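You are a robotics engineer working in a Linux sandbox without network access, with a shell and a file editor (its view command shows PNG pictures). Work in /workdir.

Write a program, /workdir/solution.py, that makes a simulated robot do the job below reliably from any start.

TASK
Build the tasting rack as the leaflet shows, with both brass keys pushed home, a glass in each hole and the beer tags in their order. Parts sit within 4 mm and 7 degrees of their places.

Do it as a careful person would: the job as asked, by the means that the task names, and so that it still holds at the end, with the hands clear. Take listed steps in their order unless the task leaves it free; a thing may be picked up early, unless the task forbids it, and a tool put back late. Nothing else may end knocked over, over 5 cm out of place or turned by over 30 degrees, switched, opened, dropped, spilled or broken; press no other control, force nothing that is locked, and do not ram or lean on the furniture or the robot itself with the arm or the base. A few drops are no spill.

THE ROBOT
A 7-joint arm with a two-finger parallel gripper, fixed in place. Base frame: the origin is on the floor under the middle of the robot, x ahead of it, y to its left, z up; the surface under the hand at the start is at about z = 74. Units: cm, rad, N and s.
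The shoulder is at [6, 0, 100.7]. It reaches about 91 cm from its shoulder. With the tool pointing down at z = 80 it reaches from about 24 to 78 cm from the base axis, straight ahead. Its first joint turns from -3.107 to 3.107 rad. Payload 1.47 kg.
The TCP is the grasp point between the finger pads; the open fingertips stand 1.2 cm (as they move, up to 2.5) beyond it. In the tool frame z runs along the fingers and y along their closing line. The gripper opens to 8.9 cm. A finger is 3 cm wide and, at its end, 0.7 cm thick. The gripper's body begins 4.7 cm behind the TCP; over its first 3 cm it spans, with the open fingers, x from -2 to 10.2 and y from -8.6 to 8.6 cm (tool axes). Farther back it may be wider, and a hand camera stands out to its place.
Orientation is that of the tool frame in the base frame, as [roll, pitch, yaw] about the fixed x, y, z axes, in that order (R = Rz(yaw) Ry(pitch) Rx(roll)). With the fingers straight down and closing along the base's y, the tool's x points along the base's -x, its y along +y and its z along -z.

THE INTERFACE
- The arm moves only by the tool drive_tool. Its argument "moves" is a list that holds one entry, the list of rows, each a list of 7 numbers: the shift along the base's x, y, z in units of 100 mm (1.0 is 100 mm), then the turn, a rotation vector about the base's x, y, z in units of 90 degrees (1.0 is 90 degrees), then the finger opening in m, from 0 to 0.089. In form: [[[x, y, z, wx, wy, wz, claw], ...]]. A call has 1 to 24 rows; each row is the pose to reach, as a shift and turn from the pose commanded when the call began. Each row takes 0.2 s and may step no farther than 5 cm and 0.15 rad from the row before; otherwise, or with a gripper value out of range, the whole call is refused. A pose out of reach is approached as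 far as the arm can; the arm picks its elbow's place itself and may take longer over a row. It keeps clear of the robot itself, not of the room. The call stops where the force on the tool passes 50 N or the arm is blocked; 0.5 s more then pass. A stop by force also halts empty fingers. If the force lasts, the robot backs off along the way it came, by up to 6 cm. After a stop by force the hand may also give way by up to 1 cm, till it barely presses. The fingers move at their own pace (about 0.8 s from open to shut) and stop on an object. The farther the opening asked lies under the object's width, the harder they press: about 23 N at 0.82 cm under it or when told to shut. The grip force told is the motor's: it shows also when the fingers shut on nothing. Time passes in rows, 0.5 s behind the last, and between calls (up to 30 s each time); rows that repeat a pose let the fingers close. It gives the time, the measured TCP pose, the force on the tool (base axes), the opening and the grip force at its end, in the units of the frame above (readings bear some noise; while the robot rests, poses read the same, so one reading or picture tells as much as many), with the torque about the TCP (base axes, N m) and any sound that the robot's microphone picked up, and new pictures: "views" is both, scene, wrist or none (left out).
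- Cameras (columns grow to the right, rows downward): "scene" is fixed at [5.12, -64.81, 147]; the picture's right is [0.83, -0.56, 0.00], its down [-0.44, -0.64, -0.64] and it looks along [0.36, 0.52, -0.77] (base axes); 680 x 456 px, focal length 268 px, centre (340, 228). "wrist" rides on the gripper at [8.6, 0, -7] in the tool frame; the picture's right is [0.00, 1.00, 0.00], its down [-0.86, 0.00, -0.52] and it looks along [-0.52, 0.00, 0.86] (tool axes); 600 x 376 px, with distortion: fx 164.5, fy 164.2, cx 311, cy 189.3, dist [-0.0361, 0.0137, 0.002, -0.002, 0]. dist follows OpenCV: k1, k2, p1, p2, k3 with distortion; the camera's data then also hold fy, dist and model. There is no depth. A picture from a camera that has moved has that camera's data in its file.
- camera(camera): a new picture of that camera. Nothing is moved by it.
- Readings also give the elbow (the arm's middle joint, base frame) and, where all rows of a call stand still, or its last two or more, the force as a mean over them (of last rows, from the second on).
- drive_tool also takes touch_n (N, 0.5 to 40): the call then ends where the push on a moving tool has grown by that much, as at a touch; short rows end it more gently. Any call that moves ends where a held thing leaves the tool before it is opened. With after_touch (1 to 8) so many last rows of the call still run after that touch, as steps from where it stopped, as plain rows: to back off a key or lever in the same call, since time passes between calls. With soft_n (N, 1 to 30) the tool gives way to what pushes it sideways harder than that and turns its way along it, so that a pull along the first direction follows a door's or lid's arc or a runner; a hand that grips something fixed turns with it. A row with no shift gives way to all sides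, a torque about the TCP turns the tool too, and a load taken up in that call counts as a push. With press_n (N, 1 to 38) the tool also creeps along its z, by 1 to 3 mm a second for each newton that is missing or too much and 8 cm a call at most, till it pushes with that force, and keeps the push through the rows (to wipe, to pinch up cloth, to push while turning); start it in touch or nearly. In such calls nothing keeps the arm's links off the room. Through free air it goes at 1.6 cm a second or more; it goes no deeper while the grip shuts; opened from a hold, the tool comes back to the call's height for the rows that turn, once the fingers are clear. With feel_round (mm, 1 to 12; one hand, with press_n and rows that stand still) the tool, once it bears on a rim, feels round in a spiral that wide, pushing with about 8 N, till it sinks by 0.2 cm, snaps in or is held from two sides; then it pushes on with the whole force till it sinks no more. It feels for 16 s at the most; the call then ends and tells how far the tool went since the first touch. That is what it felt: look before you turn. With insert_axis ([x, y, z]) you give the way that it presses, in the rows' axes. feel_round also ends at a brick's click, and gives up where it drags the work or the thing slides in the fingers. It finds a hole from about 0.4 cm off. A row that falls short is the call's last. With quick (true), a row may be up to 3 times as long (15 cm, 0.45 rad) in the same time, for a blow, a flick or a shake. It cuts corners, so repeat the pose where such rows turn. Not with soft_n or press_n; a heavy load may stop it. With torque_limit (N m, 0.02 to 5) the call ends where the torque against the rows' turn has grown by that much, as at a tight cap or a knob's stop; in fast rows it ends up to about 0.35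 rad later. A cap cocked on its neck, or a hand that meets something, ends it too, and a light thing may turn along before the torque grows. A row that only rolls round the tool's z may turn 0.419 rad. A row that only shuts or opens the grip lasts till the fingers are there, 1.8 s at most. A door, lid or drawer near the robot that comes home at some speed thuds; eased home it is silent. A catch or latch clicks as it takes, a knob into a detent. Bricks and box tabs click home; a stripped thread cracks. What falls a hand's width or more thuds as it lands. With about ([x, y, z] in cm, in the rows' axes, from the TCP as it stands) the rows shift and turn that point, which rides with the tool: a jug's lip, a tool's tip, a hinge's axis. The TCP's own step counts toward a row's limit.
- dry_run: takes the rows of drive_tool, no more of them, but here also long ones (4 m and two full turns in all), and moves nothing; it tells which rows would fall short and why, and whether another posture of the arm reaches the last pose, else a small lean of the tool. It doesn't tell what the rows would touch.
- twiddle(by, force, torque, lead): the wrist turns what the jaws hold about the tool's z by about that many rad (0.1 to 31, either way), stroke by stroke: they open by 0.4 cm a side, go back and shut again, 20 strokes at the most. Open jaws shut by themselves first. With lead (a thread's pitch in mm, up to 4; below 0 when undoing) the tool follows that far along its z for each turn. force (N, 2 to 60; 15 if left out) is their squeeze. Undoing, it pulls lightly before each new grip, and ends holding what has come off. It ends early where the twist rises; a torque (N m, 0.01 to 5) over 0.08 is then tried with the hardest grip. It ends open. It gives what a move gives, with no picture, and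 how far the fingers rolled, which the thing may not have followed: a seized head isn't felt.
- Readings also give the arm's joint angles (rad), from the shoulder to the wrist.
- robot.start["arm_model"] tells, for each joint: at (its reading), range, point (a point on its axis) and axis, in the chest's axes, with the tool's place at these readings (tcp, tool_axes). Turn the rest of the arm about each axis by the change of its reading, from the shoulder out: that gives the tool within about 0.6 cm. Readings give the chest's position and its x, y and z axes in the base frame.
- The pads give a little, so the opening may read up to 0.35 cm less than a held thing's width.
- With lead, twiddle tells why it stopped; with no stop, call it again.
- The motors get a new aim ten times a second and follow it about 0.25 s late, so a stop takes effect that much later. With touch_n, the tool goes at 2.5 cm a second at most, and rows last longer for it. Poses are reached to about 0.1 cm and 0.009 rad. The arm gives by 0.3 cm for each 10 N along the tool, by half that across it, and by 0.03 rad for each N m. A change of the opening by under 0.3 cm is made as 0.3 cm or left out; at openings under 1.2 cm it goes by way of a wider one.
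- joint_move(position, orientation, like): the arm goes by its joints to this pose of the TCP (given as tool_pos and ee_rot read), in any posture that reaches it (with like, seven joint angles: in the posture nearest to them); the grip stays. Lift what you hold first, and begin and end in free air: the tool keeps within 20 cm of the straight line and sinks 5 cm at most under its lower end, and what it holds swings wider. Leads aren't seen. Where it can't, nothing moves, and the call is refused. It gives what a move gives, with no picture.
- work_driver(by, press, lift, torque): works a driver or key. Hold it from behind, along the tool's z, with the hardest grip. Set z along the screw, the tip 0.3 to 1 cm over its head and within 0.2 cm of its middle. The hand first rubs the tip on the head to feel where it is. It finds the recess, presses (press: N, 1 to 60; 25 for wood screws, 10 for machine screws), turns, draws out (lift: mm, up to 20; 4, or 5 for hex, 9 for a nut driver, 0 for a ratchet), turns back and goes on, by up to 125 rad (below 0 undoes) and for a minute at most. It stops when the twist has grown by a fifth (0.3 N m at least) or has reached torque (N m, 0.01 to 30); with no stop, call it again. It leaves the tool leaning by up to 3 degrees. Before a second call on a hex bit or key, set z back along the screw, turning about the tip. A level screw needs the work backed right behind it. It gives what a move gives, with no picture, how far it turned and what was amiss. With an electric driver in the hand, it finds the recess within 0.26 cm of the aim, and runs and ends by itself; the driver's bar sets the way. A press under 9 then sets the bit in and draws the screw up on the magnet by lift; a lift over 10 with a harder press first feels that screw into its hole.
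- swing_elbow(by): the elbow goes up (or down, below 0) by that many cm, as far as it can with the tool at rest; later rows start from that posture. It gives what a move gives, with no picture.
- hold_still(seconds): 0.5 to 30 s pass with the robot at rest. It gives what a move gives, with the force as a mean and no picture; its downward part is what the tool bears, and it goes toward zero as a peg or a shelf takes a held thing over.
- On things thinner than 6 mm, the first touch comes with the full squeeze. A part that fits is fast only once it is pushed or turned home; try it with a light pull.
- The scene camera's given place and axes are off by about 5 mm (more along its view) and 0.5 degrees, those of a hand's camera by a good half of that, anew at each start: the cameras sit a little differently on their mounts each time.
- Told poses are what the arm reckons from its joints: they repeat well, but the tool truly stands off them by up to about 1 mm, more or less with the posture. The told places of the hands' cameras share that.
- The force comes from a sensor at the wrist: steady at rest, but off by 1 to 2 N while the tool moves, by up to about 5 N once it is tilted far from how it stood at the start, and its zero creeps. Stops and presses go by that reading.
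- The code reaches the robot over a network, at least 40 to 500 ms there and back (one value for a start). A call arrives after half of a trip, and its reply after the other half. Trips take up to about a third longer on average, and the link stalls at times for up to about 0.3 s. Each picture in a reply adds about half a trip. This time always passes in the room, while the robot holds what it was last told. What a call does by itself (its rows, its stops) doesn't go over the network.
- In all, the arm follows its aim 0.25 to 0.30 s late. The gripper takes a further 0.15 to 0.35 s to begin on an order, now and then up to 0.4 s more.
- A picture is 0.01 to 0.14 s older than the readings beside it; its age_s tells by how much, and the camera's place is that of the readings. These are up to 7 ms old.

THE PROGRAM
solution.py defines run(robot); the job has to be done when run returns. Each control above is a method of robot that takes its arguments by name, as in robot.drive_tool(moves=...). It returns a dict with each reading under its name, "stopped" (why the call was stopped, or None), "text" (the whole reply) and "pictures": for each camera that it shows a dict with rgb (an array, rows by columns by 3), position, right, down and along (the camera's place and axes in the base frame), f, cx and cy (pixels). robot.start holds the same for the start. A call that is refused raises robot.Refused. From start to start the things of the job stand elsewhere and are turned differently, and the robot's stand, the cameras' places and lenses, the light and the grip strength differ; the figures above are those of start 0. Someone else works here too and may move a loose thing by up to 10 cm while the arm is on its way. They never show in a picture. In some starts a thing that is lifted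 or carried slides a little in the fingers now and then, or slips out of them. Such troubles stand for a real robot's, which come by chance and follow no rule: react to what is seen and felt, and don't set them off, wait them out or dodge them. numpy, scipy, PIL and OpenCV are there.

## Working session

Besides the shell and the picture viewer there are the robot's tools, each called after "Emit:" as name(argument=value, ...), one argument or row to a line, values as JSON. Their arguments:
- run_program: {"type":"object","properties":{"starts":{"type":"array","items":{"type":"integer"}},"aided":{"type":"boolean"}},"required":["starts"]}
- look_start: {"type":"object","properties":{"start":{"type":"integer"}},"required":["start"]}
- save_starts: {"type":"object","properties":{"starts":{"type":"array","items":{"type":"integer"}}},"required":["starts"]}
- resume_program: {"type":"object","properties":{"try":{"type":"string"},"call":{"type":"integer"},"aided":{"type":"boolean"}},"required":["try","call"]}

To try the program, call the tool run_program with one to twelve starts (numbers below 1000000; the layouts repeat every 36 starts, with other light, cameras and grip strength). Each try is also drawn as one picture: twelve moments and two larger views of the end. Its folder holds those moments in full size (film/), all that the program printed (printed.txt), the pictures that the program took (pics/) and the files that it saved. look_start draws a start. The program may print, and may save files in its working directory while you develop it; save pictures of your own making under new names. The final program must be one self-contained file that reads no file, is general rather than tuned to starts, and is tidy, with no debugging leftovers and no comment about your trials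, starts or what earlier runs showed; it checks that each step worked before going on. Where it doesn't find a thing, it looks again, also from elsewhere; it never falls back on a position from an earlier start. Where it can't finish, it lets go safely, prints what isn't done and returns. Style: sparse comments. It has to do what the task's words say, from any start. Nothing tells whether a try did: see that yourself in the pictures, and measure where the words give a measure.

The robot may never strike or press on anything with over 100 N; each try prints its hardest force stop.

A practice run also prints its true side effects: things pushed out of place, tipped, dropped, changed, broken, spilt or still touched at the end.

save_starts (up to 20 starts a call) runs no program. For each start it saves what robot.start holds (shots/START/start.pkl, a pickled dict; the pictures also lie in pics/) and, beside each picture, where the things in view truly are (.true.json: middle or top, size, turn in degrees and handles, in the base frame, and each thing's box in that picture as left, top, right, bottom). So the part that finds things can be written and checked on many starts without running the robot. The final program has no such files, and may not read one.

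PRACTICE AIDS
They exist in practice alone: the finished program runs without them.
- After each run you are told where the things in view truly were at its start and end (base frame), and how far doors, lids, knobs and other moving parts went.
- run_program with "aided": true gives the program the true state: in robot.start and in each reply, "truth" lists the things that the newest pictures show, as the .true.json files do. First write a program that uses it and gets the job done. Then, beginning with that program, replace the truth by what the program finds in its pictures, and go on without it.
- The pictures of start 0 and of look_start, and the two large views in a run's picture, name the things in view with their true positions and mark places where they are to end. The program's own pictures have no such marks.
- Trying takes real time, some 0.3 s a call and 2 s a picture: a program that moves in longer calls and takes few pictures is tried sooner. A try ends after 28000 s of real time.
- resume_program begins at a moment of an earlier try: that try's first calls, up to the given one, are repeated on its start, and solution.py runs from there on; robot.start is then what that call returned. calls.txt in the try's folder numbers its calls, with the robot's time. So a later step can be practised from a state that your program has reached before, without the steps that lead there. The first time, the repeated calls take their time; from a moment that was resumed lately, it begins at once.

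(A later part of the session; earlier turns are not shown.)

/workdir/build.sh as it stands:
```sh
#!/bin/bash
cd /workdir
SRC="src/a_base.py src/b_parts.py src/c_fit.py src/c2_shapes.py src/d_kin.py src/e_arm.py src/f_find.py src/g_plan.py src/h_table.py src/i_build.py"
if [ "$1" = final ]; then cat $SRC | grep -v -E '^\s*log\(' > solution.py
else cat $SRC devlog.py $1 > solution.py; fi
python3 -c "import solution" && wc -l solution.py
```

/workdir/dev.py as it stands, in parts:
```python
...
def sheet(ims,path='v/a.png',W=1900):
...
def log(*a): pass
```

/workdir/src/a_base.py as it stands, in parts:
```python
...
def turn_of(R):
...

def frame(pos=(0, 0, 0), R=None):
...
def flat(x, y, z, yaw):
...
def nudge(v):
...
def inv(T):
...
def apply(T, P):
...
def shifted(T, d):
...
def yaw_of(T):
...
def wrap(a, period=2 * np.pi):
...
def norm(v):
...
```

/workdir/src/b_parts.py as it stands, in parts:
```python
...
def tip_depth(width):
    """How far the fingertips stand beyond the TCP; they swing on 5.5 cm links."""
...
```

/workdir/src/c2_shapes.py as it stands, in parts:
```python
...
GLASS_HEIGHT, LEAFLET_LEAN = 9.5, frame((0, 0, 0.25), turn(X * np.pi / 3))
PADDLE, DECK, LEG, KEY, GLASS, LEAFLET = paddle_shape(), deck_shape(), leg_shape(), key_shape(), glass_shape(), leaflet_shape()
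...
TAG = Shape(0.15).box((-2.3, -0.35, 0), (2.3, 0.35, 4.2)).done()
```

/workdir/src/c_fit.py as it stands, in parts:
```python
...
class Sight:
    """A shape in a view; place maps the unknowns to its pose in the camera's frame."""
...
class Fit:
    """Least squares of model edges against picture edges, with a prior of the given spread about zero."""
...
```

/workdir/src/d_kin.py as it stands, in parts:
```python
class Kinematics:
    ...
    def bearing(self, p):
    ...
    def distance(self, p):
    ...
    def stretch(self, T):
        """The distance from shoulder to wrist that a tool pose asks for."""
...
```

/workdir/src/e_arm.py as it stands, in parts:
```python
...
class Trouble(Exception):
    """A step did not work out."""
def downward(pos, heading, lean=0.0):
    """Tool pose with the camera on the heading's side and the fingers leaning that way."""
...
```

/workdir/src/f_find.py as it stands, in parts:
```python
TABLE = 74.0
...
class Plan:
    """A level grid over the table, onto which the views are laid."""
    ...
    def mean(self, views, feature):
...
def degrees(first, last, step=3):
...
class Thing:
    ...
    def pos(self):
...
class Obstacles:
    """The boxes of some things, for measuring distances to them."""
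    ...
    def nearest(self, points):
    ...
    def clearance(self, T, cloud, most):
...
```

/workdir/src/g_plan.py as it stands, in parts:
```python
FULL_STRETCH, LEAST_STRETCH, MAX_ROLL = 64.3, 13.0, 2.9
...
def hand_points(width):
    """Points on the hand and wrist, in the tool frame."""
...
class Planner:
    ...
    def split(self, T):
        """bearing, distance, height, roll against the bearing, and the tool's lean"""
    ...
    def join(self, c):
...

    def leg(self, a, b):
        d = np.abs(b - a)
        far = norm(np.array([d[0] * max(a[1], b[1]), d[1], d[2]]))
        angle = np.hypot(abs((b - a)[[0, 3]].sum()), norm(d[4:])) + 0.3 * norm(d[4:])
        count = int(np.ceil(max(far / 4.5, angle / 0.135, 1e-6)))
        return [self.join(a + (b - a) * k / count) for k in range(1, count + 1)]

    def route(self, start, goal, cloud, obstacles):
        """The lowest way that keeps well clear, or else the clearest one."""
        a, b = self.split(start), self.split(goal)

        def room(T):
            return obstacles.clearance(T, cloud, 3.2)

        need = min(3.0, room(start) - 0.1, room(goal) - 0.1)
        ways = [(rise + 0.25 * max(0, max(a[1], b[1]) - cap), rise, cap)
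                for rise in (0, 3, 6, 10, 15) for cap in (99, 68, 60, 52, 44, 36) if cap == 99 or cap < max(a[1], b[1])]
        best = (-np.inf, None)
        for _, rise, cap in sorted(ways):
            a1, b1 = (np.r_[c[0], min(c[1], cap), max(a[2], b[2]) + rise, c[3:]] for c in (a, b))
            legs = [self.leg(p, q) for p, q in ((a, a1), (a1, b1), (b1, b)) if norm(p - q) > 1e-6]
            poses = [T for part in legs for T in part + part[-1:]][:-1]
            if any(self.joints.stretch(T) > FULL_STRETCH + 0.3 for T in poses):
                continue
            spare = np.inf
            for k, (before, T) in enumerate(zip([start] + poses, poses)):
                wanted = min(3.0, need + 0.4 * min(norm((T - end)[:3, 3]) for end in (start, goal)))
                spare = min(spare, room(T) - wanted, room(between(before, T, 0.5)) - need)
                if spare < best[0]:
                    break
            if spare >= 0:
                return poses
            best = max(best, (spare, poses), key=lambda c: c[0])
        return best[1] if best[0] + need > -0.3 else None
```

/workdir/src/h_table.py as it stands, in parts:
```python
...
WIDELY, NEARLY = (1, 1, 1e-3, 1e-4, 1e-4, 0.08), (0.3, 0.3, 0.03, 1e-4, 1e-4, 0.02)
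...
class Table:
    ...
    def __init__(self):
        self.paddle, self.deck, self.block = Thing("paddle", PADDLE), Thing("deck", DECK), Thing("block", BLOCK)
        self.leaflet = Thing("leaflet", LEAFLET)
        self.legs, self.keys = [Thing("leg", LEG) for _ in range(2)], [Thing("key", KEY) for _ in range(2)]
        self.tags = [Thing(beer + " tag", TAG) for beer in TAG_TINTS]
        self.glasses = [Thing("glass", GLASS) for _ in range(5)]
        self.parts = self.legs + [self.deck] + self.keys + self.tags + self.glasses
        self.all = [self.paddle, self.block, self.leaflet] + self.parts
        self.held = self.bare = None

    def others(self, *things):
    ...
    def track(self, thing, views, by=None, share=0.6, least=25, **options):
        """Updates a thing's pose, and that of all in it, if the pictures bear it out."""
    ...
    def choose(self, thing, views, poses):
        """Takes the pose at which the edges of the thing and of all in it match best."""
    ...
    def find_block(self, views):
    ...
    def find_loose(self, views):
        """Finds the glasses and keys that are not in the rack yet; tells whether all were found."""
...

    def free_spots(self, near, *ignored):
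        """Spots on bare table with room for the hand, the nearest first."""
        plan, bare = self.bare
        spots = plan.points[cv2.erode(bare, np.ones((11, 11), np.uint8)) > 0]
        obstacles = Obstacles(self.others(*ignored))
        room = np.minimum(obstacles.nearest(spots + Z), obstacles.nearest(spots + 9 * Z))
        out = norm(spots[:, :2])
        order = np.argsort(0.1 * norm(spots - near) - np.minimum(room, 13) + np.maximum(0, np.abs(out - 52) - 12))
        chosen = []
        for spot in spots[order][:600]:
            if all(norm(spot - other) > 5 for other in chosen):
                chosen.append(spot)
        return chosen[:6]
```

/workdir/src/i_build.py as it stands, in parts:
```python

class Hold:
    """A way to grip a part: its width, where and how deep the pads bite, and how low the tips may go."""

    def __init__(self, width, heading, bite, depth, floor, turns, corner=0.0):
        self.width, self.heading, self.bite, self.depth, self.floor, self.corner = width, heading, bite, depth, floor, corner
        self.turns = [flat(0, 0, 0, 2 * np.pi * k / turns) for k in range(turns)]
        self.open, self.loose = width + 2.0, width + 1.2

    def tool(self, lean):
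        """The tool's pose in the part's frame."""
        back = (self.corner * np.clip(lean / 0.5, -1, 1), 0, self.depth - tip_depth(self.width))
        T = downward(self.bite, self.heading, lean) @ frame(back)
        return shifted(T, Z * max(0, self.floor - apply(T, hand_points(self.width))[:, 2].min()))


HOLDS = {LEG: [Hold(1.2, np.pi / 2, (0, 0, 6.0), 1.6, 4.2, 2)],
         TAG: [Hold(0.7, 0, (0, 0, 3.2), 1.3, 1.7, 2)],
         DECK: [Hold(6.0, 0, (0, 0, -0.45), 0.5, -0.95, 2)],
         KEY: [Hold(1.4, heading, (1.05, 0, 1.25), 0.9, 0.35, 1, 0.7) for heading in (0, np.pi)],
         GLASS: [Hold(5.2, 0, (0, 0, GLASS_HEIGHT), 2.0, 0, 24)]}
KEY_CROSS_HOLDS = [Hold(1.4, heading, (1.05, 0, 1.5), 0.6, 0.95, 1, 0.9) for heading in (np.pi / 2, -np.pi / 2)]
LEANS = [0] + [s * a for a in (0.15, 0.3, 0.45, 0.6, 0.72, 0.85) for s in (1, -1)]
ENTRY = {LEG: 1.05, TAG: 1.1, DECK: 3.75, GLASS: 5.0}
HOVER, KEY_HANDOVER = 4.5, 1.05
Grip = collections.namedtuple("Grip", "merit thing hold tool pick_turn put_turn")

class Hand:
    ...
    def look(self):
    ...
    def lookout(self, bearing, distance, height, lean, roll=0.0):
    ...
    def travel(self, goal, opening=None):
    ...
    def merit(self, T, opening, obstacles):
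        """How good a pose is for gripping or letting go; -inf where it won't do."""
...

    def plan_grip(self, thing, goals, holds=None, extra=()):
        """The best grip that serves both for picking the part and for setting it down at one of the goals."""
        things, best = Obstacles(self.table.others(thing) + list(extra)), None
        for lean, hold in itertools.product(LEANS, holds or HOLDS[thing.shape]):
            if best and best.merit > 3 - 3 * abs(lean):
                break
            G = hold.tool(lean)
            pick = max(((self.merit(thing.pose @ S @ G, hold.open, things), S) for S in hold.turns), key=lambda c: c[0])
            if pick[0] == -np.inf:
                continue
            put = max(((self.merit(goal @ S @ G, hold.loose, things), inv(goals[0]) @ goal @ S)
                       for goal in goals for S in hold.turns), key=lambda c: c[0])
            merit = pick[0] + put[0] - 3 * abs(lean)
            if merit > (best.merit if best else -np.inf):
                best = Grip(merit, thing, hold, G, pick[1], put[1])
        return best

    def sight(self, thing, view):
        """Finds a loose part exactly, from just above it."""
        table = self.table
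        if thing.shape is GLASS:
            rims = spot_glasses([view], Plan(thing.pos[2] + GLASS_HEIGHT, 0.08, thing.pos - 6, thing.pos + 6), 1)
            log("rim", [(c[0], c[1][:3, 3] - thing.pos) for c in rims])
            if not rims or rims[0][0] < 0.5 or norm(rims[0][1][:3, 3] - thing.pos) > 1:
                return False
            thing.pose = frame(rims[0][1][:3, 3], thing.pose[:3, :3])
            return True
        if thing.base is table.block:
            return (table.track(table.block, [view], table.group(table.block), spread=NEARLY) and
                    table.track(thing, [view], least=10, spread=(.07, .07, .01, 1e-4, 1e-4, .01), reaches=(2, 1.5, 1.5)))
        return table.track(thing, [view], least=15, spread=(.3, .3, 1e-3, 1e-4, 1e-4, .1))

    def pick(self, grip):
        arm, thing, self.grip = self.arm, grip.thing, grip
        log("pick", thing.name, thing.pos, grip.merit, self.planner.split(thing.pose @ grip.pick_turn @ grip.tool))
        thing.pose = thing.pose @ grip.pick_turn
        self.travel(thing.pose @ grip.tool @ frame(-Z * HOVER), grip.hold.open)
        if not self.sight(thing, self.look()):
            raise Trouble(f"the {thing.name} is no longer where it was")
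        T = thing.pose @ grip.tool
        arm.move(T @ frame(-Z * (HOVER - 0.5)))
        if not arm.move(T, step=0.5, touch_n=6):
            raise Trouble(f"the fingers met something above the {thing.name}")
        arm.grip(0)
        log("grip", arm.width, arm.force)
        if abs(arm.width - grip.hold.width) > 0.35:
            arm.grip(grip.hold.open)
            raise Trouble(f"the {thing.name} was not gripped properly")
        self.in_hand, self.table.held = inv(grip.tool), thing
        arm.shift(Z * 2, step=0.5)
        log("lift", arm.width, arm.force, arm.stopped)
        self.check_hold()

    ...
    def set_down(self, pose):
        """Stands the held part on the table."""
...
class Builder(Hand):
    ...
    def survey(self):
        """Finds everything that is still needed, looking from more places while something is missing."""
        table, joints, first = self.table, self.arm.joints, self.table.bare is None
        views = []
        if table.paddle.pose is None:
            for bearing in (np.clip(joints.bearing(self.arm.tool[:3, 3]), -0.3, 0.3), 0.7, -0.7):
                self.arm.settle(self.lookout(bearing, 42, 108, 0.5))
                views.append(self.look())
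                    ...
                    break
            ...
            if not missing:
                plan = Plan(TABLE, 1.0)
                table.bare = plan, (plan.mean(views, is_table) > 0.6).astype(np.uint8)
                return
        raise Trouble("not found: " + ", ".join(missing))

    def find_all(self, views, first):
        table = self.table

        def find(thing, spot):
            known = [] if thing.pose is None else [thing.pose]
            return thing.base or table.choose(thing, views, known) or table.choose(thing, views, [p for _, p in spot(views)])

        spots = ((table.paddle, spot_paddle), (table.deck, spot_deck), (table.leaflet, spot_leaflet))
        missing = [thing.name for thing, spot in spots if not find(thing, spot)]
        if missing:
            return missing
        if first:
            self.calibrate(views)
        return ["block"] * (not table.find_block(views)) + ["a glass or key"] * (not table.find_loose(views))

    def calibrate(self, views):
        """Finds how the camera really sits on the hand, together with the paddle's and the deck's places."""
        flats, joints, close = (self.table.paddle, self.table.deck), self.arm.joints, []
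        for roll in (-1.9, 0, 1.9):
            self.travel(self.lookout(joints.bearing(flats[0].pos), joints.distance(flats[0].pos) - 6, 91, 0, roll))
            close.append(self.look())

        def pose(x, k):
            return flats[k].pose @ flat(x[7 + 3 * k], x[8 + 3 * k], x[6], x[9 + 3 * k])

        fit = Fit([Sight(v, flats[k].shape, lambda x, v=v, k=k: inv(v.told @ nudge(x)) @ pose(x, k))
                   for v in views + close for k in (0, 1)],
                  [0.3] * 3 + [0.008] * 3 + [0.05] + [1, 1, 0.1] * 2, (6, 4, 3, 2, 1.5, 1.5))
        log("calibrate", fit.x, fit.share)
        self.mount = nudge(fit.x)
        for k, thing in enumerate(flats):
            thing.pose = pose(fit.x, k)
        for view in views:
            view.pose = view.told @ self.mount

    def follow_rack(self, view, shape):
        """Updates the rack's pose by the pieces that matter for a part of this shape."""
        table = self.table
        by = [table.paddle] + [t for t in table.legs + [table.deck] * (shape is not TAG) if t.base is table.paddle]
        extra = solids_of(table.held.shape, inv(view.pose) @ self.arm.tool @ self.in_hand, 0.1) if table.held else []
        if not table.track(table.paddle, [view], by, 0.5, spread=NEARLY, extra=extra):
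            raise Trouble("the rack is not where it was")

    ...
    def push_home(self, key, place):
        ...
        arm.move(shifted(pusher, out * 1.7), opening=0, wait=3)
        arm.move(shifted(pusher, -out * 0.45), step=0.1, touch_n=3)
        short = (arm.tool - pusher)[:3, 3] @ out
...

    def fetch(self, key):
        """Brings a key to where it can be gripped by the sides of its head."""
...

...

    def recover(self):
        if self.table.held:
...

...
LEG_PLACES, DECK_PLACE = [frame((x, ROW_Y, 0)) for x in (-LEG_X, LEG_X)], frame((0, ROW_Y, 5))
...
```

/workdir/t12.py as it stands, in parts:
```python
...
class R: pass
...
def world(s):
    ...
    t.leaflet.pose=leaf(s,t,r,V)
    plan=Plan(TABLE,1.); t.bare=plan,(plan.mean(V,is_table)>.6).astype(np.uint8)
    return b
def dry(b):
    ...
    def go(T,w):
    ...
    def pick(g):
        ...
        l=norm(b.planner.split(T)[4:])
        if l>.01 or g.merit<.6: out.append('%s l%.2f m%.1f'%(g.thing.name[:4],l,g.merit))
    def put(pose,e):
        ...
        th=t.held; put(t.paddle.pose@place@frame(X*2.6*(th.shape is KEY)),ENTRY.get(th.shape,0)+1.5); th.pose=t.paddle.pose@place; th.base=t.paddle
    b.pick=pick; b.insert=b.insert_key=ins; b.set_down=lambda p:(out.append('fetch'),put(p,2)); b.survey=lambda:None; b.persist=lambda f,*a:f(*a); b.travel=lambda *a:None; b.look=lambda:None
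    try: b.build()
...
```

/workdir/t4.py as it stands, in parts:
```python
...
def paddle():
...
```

View /workdir/v/a.png

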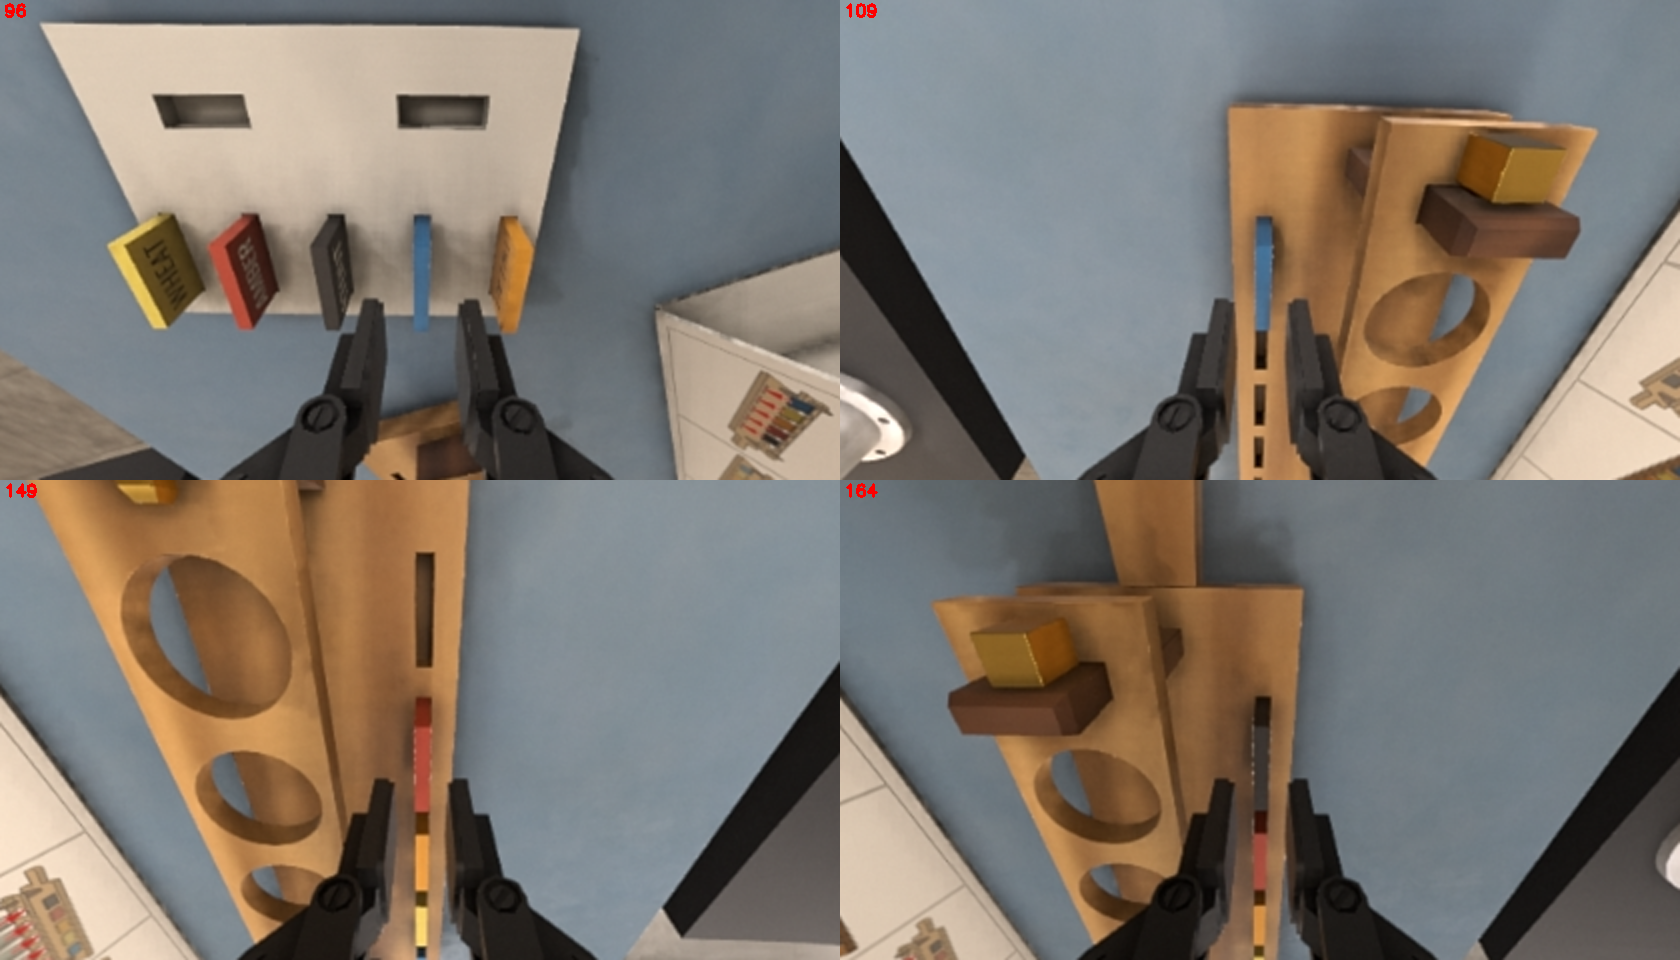

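```bash
cd /workdir
cat > q2.py <<'EOF'
import t12
from t12 import *
for s in (10,13,12):
    b=world(s)
    r0=b.planner.route
    def route(start,goal,cloud,obs):
        p=r0(start,goal,cloud,obs)
        if p is None:
            P=b.planner; print(s,'from',P.split(start),'st',P.joints.stretch(start),'to',P.split(goal),P.joints.stretch(goal),'room',obs.clearance(start,cloud,3),obs.clearance(goal,cloud,3),b.table.held and b.table.held.name)
        return p
    b.planner.route=route
    dry(b)
for s in (1,15,18,23,4,5,28,34):
    b=world(s); t=b.table; J=b.arm.joints
    print(s,'keys',[(k.pos[:2].round(0).tolist(),round(J.distance(k.pos),1),round(np.degrees(wrap(yaw_of(k.pose)-J.bearing(k.pos)))),sorted((round(Obstacles([o]).nearest(k.pos[None]+Z)[0],1),o.name) for o in t.others(k))[:3]) for k in t.keys])
    print('   tags',[(round(J.distance(k.pos),1),round(np.degrees(wrap(yaw_of(k.pose)-J.bearing(k.pos))))) for k in t.legs+t.tags])
EOF
OMP_NUM_THREADS=1 python3 q2.py | sed 's/np.float64//g'
```

```text
10 from [ 0.274 82.883 85.69   0.127 -0.    -0.6  ] st 62.776809020083164 to [ 0.941 52.711 92.29  -0.889  0.    -0.6  ] 39.19524126806764 room 3 1.1401754250996885 glass
13 from [-0.663 45.02  83.872 -0.908  0.     0.   ] st 38.24079689489451 to [-0.593 79.316 87.76   0.086  0.    -0.45 ] 62.060223063107294 room 0.9807714838020445 1.4420440612733108 None
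13 from [-0.591 81.266 85.708  0.084  0.    -0.45 ] st 63.839069967433986 to [-0.067 41.934 92.308 -0.98  -0.    -0.45 ] 32.09701794640485 room 3 1.1438660728381276 glass
12 from [-0.374 71.892 80.804 -2.733  0.     0.85 ] st 50.20569437790673 to [ 0.365 54.399 87.404  1.241 -0.     0.85 ] 56.350933086281124 room 1.4234334199709837 0.49999999999999967 key
1 keys [([50.0, -47.0], (64.5), 62, [((5.4), 'glass'), ((5.7), 'glass'), ((7.0), 'glass')]), ([41.0, -39.0], (52.4), 43, [((6.5), 'glass'), ((9.1), 'glass'), ((9.3), 'glass')])]
   tags [((58.2), -139), ((65.2), -132), ((60.1), -128), ((50.7), -136), ((63.5), -125), ((53.7), -133), ((56.8), -130)]
15 keys [([82.0, 30.0], (81.2), -40, [((4.3), 'glass'), ((12.3), 'paddle'), ((14.7), 'glass')]), ([64.0, 4.0], (57.9), 136, [((4.6), 'glass'), ((10.5), 'deck'), ((12.9), 'glass')])]
   tags [((51.6), -120), ((60.5), -115), ((57.0), -109), ((45.3), -114), ((61.0), -108), ((49.2), -112), ((53.1), -111)]
18 keys [([69.0, 21.0], (66.6), -91, [((4.8), 'glass'), ((5.5), 'paddle'), ((6.0), 'glass')]), ([88.0, 16.0], (83.8), -172, [((3.7), 'glass'), ((11.6), 'glass'), ((12.7), 'glass')])]
   tags [((62.2), -133), ((69.8), -128), ((65.1), -123), ((55.0), -130), ((68.6), -121), ((58.2), -128), ((61.6), -125)]
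23 keys [([51.0, -62.0], (76.5), 70, [((7.5), 'glass'), ((15.3), 'glass'), ((16.8), 'glass')]), ([31.0, -51.0], (57.1), -57, [((7.2), 'glass'), ((10.4), 'glass'), ((18.6), 'glass')])]
   tags [((48.2), -144), ((54.7), -136), ((49.2), -131), ((40.5), -142), ((52.5), -128), ((43.2), -138), ((46.1), -134)]
4 keys [([43.0, 16.0], (40.8), -135, [((3.8), 'deck'), ((16.2), 'paddle'), ((18.2), 'key')]), ([55.0, 1.0], (49.4), 6, [((8.5), 'glass'), ((8.8), 'deck'), ((12.4), 'glass')])]
   tags [((61.6), -113), ((70.9), -109), ((68.1), -104), ((56.0), -107), ((72.2), -103), ((60.0), -106), ((64.0), -105)]
5 keys [([59.0, 43.0], (68.5), 84, [((2.6), 'leaflet'), ((7.3), 'paddle'), ((16.4), 'glass')]), ([60.0, 5.0], (54.3), -42, [((4.7), 'glass'), ((6.9), 'glass'), ((12.7), 'glass')])]
   tags [((68.7), -128), ((76.9), -123), ((72.6), -119), ((61.8), -124), ((76.3), -117), ((65.3), -122), ((68.9), -120)]
28 keys [([29.0, 39.0], (45.3), 67, [((6.0), 'paddle'), ((7.5), 'deck'), ((7.8), 'glass')]), ([53.0, -2.0], (46.6), -125, [((15.2), 'glass'), ((16.2), 'glass'), ((16.4), 'glass')])]
   tags [((67.0), -150), ((72.5), -144), ((66.5), -140), ((59.2), -150), ((69.2), -138), ((61.5), -146), ((63.9), -143)]
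34 keys [([68.0, -15.0], (64.0), 64, [((11.8), 'glass'), ((17.2), 'glass'), ((17.5), 'glass')]), ([32.0, 20.0], (32.2), 78, [((4.1), 'deck'), ((14.6), 'paddle'), ((25.9), 'glass')])]
   tags [((64.6), -125), ((73.1), -120), ((69.1), -116), ((57.9), -121), ((72.9), -114), ((61.6), -119), ((65.3), -117)]
```

```bash
cd /workdir && python3 - <<'EOF'
import re
def sub(path, a, b, n=1):
    s=open(path).read(); assert s.count(a)>=1, (path,a); open(path,'w').write(s.replace(a,b) if n==0 else s.replace(a,b,n))
P='src/g_plan.py'
sub(P,'''    def leg(self, a, b):
''','''    def pulled_in(self, c):
        """The pose, drawn toward the robot as far as its reach asks for."""
        for _ in range(2):
            c = c - np.eye(6)[1] * 1.1 * max(0, self.joints.stretch(self.join(c)) - FULL_STRETCH)
        return self.join(c)

    def leg(self, a, b):
''')
sub(P,'return [self.join(a + (b - a) * k / count)','return [self.pulled_in(a + (b - a) * k / count)')
sub(P,'max(far / 4.5, angle / 0.135, 1e-6)','max(far / 4.2, angle / 0.135, 1e-6)')
sub(P,'''            if any(self.joints.stretch(T) > FULL_STRETCH + 0.3 for T in poses):
                continue
''','')
B='src/i_build.py'
s=open(B).read()
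a=s.index('class Hold:'); b=s.index('ENTRY = ')
s=s[:a]+'''class Hold:
    """A way to grip a part: its width, where and how deep the pads bite, and how low the tips may go."""

    def __init__(self, width, heading, bite, depth, floor, turns, corner=0.0, cost=0.0, slack=0.35, loose=1.2):
        self.width, self.heading, self.bite, self.depth, self.floor = width, heading, bite, depth, floor
        self.corner, self.cost, self.slack = corner, cost, slack
        self.turns = [flat(0, 0, 0, 2 * np.pi * k / turns) for k in range(turns)]
        self.open, self.loose = round(width + 1.65 + slack, 1), round(width + loose, 1)

    def tool(self, lean):
        """The tool's pose in the part's frame."""
        back = (self.corner * np.clip(lean / 0.5, -1, 1), 0, self.depth - tip_depth(self.width))
        T = downward(self.bite, self.heading, lean) @ frame(back)
        return shifted(T, Z * max(0, self.floor - apply(T, hand_points(self.width))[:, 2].min()))


HOLDS = {LEG: [Hold(1.2, np.pi / 2, (0, 0, 6.0), 1.6, 4.2, 2), Hold(3.0, 0, (0, 0, 6.0), 1.4, 4.2, 2, cost=1.0)],
         TAG: [Hold(0.7, 0, (0, 0, 3.2), 1.3, 1.7, 2), Hold(4.6, np.pi / 2, (0, 0, 3.7), 0.5, 2.0, 2, cost=1.5, loose=0.7)],
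         DECK: [Hold(6.0, 0, (0, 0, -0.45), 0.5, -0.95, 2)],
         KEY: [Hold(1.4, heading, (1.05, 0, 1.25), 0.9, 0.35, 1, 0.7) for heading in (0, np.pi)],
         GLASS: [Hold(5.2, 0, (0, 0, GLASS_HEIGHT), 2.0, 0, 24)]}
KEY_TOP_HOLDS = [Hold(1.6, heading, (1.05, 0, 1.5), 0.6, 1.0, 1, 0.9, 0.5 + 0.5 * abs(np.sin(2 * heading)), 0.6, 1.6)
                 for heading in degrees(0, 360, 22.5)]
LEANS = [0] + [s * a for a in (0.15, 0.3, 0.45, 0.6, 0.72, 0.85) for s in (1, -1)] + [0.95, 1.05]
'''+s[b:]
a=s.index('    def plan_grip('); b=s.index('    def sight(')
s=s[:a]+'''    def plan_grip(self, thing, goals, holds=None, among=None, least=-np.inf):
        """The best grip that serves both for picking the part and for setting it down at one of the goals."""
        things, best = Obstacles(among or self.table.others(thing)), None
        for lean, hold in itertools.product(LEANS, holds or HOLDS[thing.shape]):
            cost = 3 * abs(lean) + hold.cost
            if least > 3 - cost:
                continue
            G = hold.tool(lean)
            picks = np.array([self.merit(thing.pose @ S @ G, hold.open, things) for S in hold.turns])
            if picks.max() + 1.5 - cost <= least:
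                continue
            for goal in goals:
                puts = np.array([self.merit(goal @ S @ G, hold.loose, things) for S in hold.turns])
                merits = picks[:, None] + puts - cost - 0.5 * (len(picks) == 2) * (1 - np.eye(len(picks)))
                i, k = np.unravel_index(merits.argmax(), merits.shape)
                if merits[i, k] > least:
                    least = merits[i, k]
                    best = Grip(least, thing, hold, G, hold.turns[i], inv(goals[0]) @ goal @ hold.turns[k])
        return best

'''+s[b:]
s=s.replace("if abs(arm.width - grip.hold.width) > 0.35:","if abs(arm.width - grip.hold.width) > grip.hold.slack:")
a=s.index('    def find_all('); b=s.index('    def follow_rack(')
s=s[:a]+'''    def find_all(self, views, first):
        table, joints = self.table, self.arm.joints

        def find(thing, spot):
            known = [] if thing.pose is None else [thing.pose]
            return thing.base or table.choose(thing, views, known) or table.choose(thing, views, [p for _, p in spot(views)])

        if first:
            self.calibrate(views, [table.paddle])
        spots = ((table.paddle, spot_paddle), (table.deck, spot_deck), (table.leaflet, spot_leaflet))
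        missing = [thing.name for thing, spot in spots if not find(thing, spot)]
        if missing:
            return missing
        if first:
            close = []
            for roll in (-1.9, 0, 1.9):
                self.travel(self.lookout(joints.bearing(table.paddle.pos), joints.distance(table.paddle.pos) - 6, 91, 0, roll))
                close.append(self.look())
            self.calibrate(views + close, [table.paddle, table.deck])
            table.track(table.leaflet, views)
        return ["block"] * (not table.find_block(views)) + ["a glass or key"] * (not table.find_loose(views))

    def calibrate(self, views, flats):
        """Finds how the camera really sits on the hand, together with the places of flat things on the table."""
        def pose(x, k):
            return flats[k].pose @ flat(x[7 + 3 * k], x[8 + 3 * k], x[6], x[9 + 3 * k])

        fit = Fit([Sight(v, thing.shape, lambda x, v=v, k=k: inv(v.told @ nudge(x)) @ pose(x, k))
                   for v in views for k, thing in enumerate(flats)],
                  [0.3] * 3 + [0.008] * 3 + [0.05] + [1, 1, 0.1] * len(flats), (7, 6, 4, 3, 2, 1.5, 1.5),
                  np.r_[self.mount[:3, 3], turn_of(self.mount), np.zeros(1 + 3 * len(flats))])
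        log("calibrate", fit.x, fit.share)
        self.mount = nudge(fit.x)
        for k, thing in enumerate(flats):
            thing.pose = pose(fit.x, k)
        for view in views:
            view.pose = view.told @ self.mount

'''+s[b:]
s=s.replace("by, 0.5, spread=NEARLY","by, 0.5, 10, spread=NEARLY")
s=s.replace("arm.move(shifted(pusher, -out * 0.45), step=0.1, touch_n=3)","arm.move(pusher, step=0.1, touch_n=3)")
a=s.index('    def fetch('); b=s.index('    def recover(')
s=s[:a]+'''    def plan_move(self, thing, among=None):
        """A grip and a free spot for setting a key or a glass down elsewhere."""
        holds = HOLDS[thing.shape] + KEY_TOP_HOLDS * (thing.shape is KEY)
        for spot in self.table.free_spots(thing.pos, thing):
            goals = [flat(*spot, yaw) for yaw in degrees(0, 360, 30 if thing.shape is KEY else 360)]
            grip = self.plan_grip(thing, goals, holds, among)
            if grip:
                return grip, goals[0] @ grip.put_turn

    def relay(self, thing):
        """Sets a key or a glass down where there is room for the hand."""
        move = self.plan_move(thing)
        if move is None:
            raise Trouble(f"a {thing.name} cannot be reached")
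        self.pick(move[0])
        self.set_down(move[1])

    def free_key(self, key):
        """Clears glasses out of the hand's way, one by one, till the key can be gripped."""
        table = self.table
        for _ in table.glasses:
            if self.plan_move(key):
                return
            glasses = sorted((t for t in table.glasses if t.base is None), key=lambda t: norm(t.pos - key.pos))
            if not self.plan_move(key, table.others(key, *glasses)):
                raise Trouble("a key cannot be reached")
            self.relay(next((t for t in glasses[:3] if self.plan_move(key, table.others(key, t))), glasses[0]))

    def ready_keys(self):
        """Moves the keys that the hand could not take once the legs and the deck stand."""
        table = self.table
        fixed = [table.paddle, table.leaflet] + [Thing("", shape, table.paddle.pose @ place) for shape, place in
                                                 [(DECK, DECK_PLACE)] + [(LEG, place) for place in LEG_PLACES]]
        for key in table.keys:
            move = self.plan_move(key, fixed)
            if not move or move[0].merit < 0:
                if self.plan_move(key, fixed[:2]) and (not move or self.plan_move(key, fixed[:2])[0].merit > move[0].merit + 0.5):
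                    self.free_key(key)
                    self.relay(key)

    def fill(self, place, things):
        """Puts one of the things into the place."""
        table, shape = self.table, things[0].shape
        goal = table.paddle.pose @ place @ frame(X * KEY_HANDOVER * (shape is KEY))
        loose = sorted((t for t in things if t.base is not table.paddle), key=lambda t: -self.arm.joints.distance(t.pos))

        def first_grip(**options):
            return next(filter(None, (self.plan_grip(t, [goal], **options) for t in loose)), None)

        if shape is KEY and not first_grip(least=0.3):
            self.free_key(loose[-1])
            if not first_grip(least=0.3):
                self.relay(loose[-1])
        grip = first_grip(least=0.3) or first_grip()
        if grip is None:
            raise Trouble(f"the {loose[0].name} cannot be gripped")
        self.pick(grip)
        (self.insert_key if shape is KEY else self.insert)(place @ grip.put_turn)

'''+s[b:]
open(B,'w').write(s)
sub('t12.py',"if l>.01 or g.merit<.6: out.append('%s l%.2f m%.1f'%(g.thing.name[:4],l,g.merit))","if l>.01 or g.merit<.6: out.append('%s w%.1f l%.2f m%.1f'%(g.thing.name[:4],g.hold.width,l,g.merit))")
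sub('t12.py',"out.append('fetch')","out.append('moved '+t.held.name)")
EOF
./build.sh; (OMP_NUM_THREADS=1 python3 t12.py 1 15 18 23 4 5 10 > v/t12a.txt 2>&1 &); OMP_NUM_THREADS=1 python3 t12.py 28 34 12 13 3 24 9 11; sleep 20; cat v/t12a.txt
```

```text
1394 solution.py
28 leaf 1,10 ['leg w1.2 l0.15 m2.4', 'ambe w4.6 l0.00 m0.1'] 8s
34 leaf 3,18 ['leg w1.2 l0.15 m2.5', 'pale w4.6 l0.15 m-0.3', 'glas w5.2 l0.15 m2.1'] 8s
12 leaf -0,15 ['key w1.4 l0.85 m-0.9', 'moved key', 'glas w5.2 l0.30 m2.0', 'glas w5.2 l0.15 m2.4'] 11s
13 leaf -4,15 ['NOWAY', 'glas w5.2 l0.45 m1.2', 'NOWAY', 'glas w5.2 l0.30 m1.9'] 9s
3 leaf -3,11 ['key w1.4 l0.15 m1.1', 'moved key', 'glas w5.2 l0.15 m2.4'] 10s
24 leaf 5,13 ['key w1.4 l0.15 m0.7', 'key w1.6 l0.30 m1.6', 'moved key'] 9s
9 leaf 5,14 ['moved key'] 10s
11 leaf -0,17 ['key w1.4 l0.60 m1.1', 'moved key'] 9s
1 leaf -1,17 ['key w1.4 l0.15 m1.0', 'key w1.6 l0.15 m0.5', 'moved key', 'glas w5.2 l0.45 m1.5'] 10s
15 leaf -9,10 ['moved key', 'key w1.6 l0.72 m-0.7', 'moved key', 'glas w5.2 l0.45 m1.4', 'glas w5.2 l0.15 m2.4', 'glas w5.2 l0.15 m2.4'] 10s
18 leaf 3,-17 ['key w1.6 l0.30 m-0.1', 'moved key', 'key w1.4 l0.15 m0.9', 'glas w5.2 l0.45 m1.6', 'moved glass', 'key w1.6 l0.72 m-2.3', 'moved key', 'NOWAY', 'TROUBLE the key cannot be gripped'] 7s
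23 leaf -2,11 ['key w1.6 l0.45 m-0.6', 'moved key', 'key w1.4 l0.30 m0.8', 'glas w5.2 l0.45 m1.5'] 9s
4 leaf 6,13 ['key w1.4 l0.30 m0.8', 'pale w4.6 l0.15 m-0.3', 'glas w5.2 l0.60 m1.1', 'glas w5.2 l0.45 m1.5'] 8s
5 leaf -9,16 ['leg w1.2 l0.30 m1.9', 'moved key', 'moved key', 'pils w4.6 l0.15 m1.0', 'pale w4.6 l0.30 m-0.8', 'glas w5.2 l0.30 m2.0'] 11s
10 leaf 2,17 ['glas w5.2 l0.60 m1.1', 'glas w5.2 l0.15 m2.4'] 9s
```

```bash
cd /workdir && cat > q2.py <<'EOF'
import t12
from t12 import *
def planview(t,pts=(),k=5):
    im=np.full((160*k,110*k,3),255,np.uint8)
    uv=lambda P:np.round(np.c_[(P[:,0])*k,(80-P[:,1])*k]).astype(int)
    plan,bare=t.bare
    for u in uv(plan.points[bare>0]): cv2.circle(im,tuple(u),1,(255,220,200),-1)
    for th in t.others():
        for u in uv(apply(th.pose,th.shape.skin)): cv2.circle(im,tuple(u),1,(0,0,255) if th.shape is KEY else (0,0,0),-1)
    for P,c in pts:
        for u in uv(P): cv2.circle(im,tuple(u),1,c,-1)
    return im
ims=[]
for s in (18,13):
    b=world(s)
    r0=b.planner.route
    def route(start,goal,cloud,obs):
        p=r0(start,goal,cloud,obs)
        if p is None:
            P=b.planner; print(s,'from',P.split(start),'st',P.joints.stretch(start),'to',P.split(goal),P.joints.stretch(goal),'room',obs.clearance(start,cloud,3),obs.clearance(goal,cloud,3),b.table.held and b.table.held.name)
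            ims.append(planview(b.table,[(apply(start,cloud.points),(0,160,0)),(apply(goal,cloud.points),(255,0,0))]))
        return p
    b.planner.route=route
    print(dry(b))
sheet(ims)
EOF
OMP_NUM_THREADS=1 python3 q2.py | sed 's/np.float64//g'
```

```text
18 from [ 0.193 82.302 79.703  0.531  0.    -0.72 ] st 62.59632138353342 to [ 0.    51.74  79.703  0.916 -0.    -0.72 ] 36.579853884733566 room 1.26566641998902 1.0157103016264886 key
['key w1.6 l0.30 m-0.1', 'moved key', 'key w1.4 l0.15 m0.9', 'glas w5.2 l0.45 m1.6', 'moved glass', 'key w1.6 l0.72 m-2.3', 'moved key', 'NOWAY', 'TROUBLE the key cannot be gripped']
13 from [-0.663 45.02  83.872 -0.908  0.     0.   ] st 38.24079689489451 to [-0.593 79.316 87.76   0.086  0.    -0.45 ] 62.060223063107294 room 0.9807714838020445 1.4420440612733108 None
13 from [-0.591 81.266 85.708  0.084  0.    -0.45 ] st 63.839069967433986 to [-0.067 41.934 92.308 -0.98  -0.    -0.45 ] 32.09701794640485 room 3 1.1438660728381276 glass
['NOWAY', 'glas w5.2 l0.45 m1.2', 'NOWAY', 'glas w5.2 l0.30 m1.9']
```

View /workdir/v/a.png

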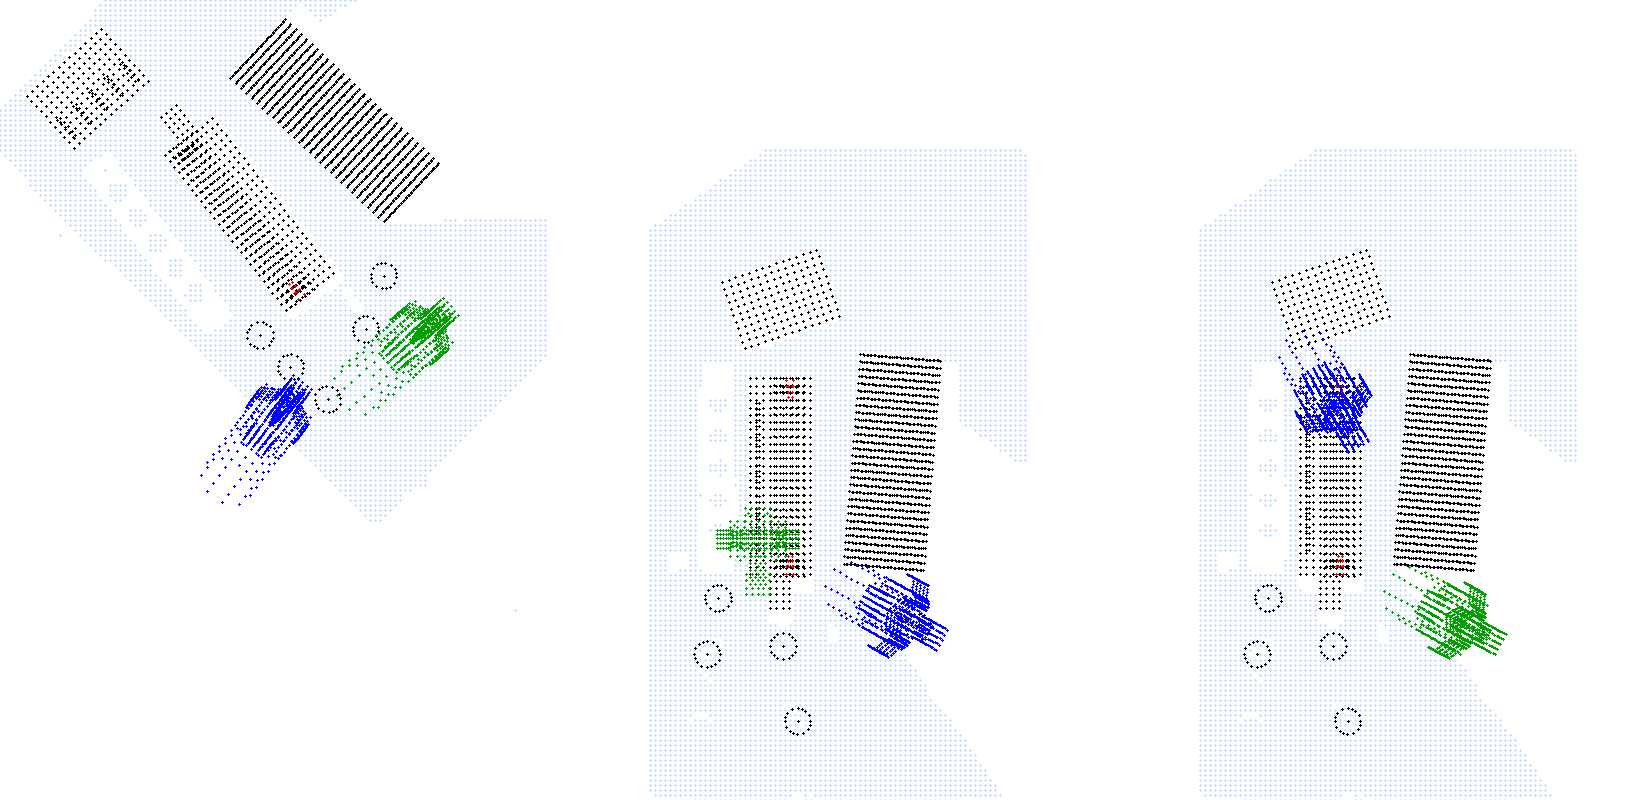

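```bash
cd /workdir && python3 - <<'EOF'
def sub(path, a, b, n=1):
    s=open(path).read(); assert s.count(a)>=1, (path,a); open(path,'w').write(s.replace(a,b) if n==0 else s.replace(a,b,n))
P='src/g_plan.py'
s=open(P).read()
a=s.index('        need = min(3.0'); b=s.index('            poses = [T for part')
s=s[:a]+'''        def way_out(c, rise, cap, swing):
            up = np.r_[c[0] + (swing or 0) * (c[1] > cap), c[1], max(a[2], b[2]) + rise, c[3:]]
            return [c] + [up] * (swing is not None) + [np.r_[up[0], min(c[1], cap), up[2:]]]

        need, far = min(3.0, room(start) - 0.1, room(goal) - 0.1), max(a[1], b[1])
        ways = [(rise + 0.25 * max(0, far - cap) + extra, rise, cap, swing) for rise in (0, 3, 6, 10, 15)
                for cap in (99, 68, 60, 52, 44, 36) for swing, extra in ((None, 0), (0, 3), (0.13, 6), (-0.13, 6))
                if cap < far or (cap == 99 and swing is None)]
        best = (-np.inf, None)
        for _, *way in sorted(ways, key=lambda w: w[0]):
            corners = way_out(a, *way) + way_out(b, *way)[::-1]
            legs = [self.leg(p, q) for p, q in zip(corners, corners[1:]) if norm(p - q) > 1e-6]
'''+s[b:]
open(P,'w').write(s)
sub('src/h_table.py','''    def free_spots(self, near, *ignored):
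        """Spots on bare table with room for the hand, the nearest first."""
        plan, bare = self.bare
        spots = plan.points[cv2.erode(bare, np.ones((11, 11), np.uint8)) > 0]
        obstacles = Obstacles(self.others(*ignored))
        room = np.minimum(obstacles.nearest(spots + Z), obstacles.nearest(spots + 9 * Z))
        out = norm(spots[:, :2])
        order = np.argsort(0.1 * norm(spots - near) - np.minimum(room, 13) + np.maximum(0, np.abs(out - 52) - 12))
''','''    def map_top(self, views):
        """Notes the spots that lie well within the table's edges."""
        plan, things = Plan(TABLE, 1.0), Obstacles(self.others())
        top = (plan.mean(views, is_table) > 0.6) | (np.array([things.nearest(row) for row in plan.points]) < 1.5)
        top = cv2.morphologyEx(top.astype(np.uint8), cv2.MORPH_CLOSE, np.ones((7, 7), np.uint8))
        self.top = plan.points[cv2.erode(top, np.ones((9, 9), np.uint8)) > 0]

    def free_spots(self, near, *ignored):
        """Spots on the table with room for the hand, the best first."""
        spots, obstacles = self.top, Obstacles(self.others(*ignored))
        room = np.minimum(obstacles.nearest(spots + Z), obstacles.nearest(spots + 9 * Z))
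        out = norm(spots[:, :2])
        order = np.argsort(0.06 * norm(spots - near) - np.minimum(room, 13) + np.maximum(0, np.abs(out - 55) - 16))
''')
sub('src/h_table.py','self.held = self.bare = None','self.held = self.top = None')
B='src/i_build.py'
sub(B,'self.table.bare is None','self.table.top is None')
sub(B,'''                plan = Plan(TABLE, 1.0)
                table.bare = plan, (plan.mean(views, is_table) > 0.6).astype(np.uint8)
                return
''','''                return table.map_top(views) if first else None
''')
sub('t12.py',"plan=Plan(TABLE,1.); t.bare=plan,(plan.mean(V,is_table)>.6).astype(np.uint8)","t.map_top(V)")
EOF
./build.sh; (OMP_NUM_THREADS=1 nohup python3 t12.py $(seq 0 35) > v/t12.txt 2>&1 &) ; OMP_NUM_THREADS=1 python3 t12.py 18 13
```

```text
1402 solution.py
18 leaf 3,-17 ['key w1.6 l0.30 m-0.0', 'moved key', 'glas w5.2 l0.45 m1.6', 'moved glass', 'key w1.6 l0.72 m-1.3', 'moved key', 'glas w5.2 l0.15 m2.0'] 25s
13 leaf -4,15 ['glas w5.2 l0.45 m1.2', 'glas w5.2 l0.30 m1.9'] 12s
```

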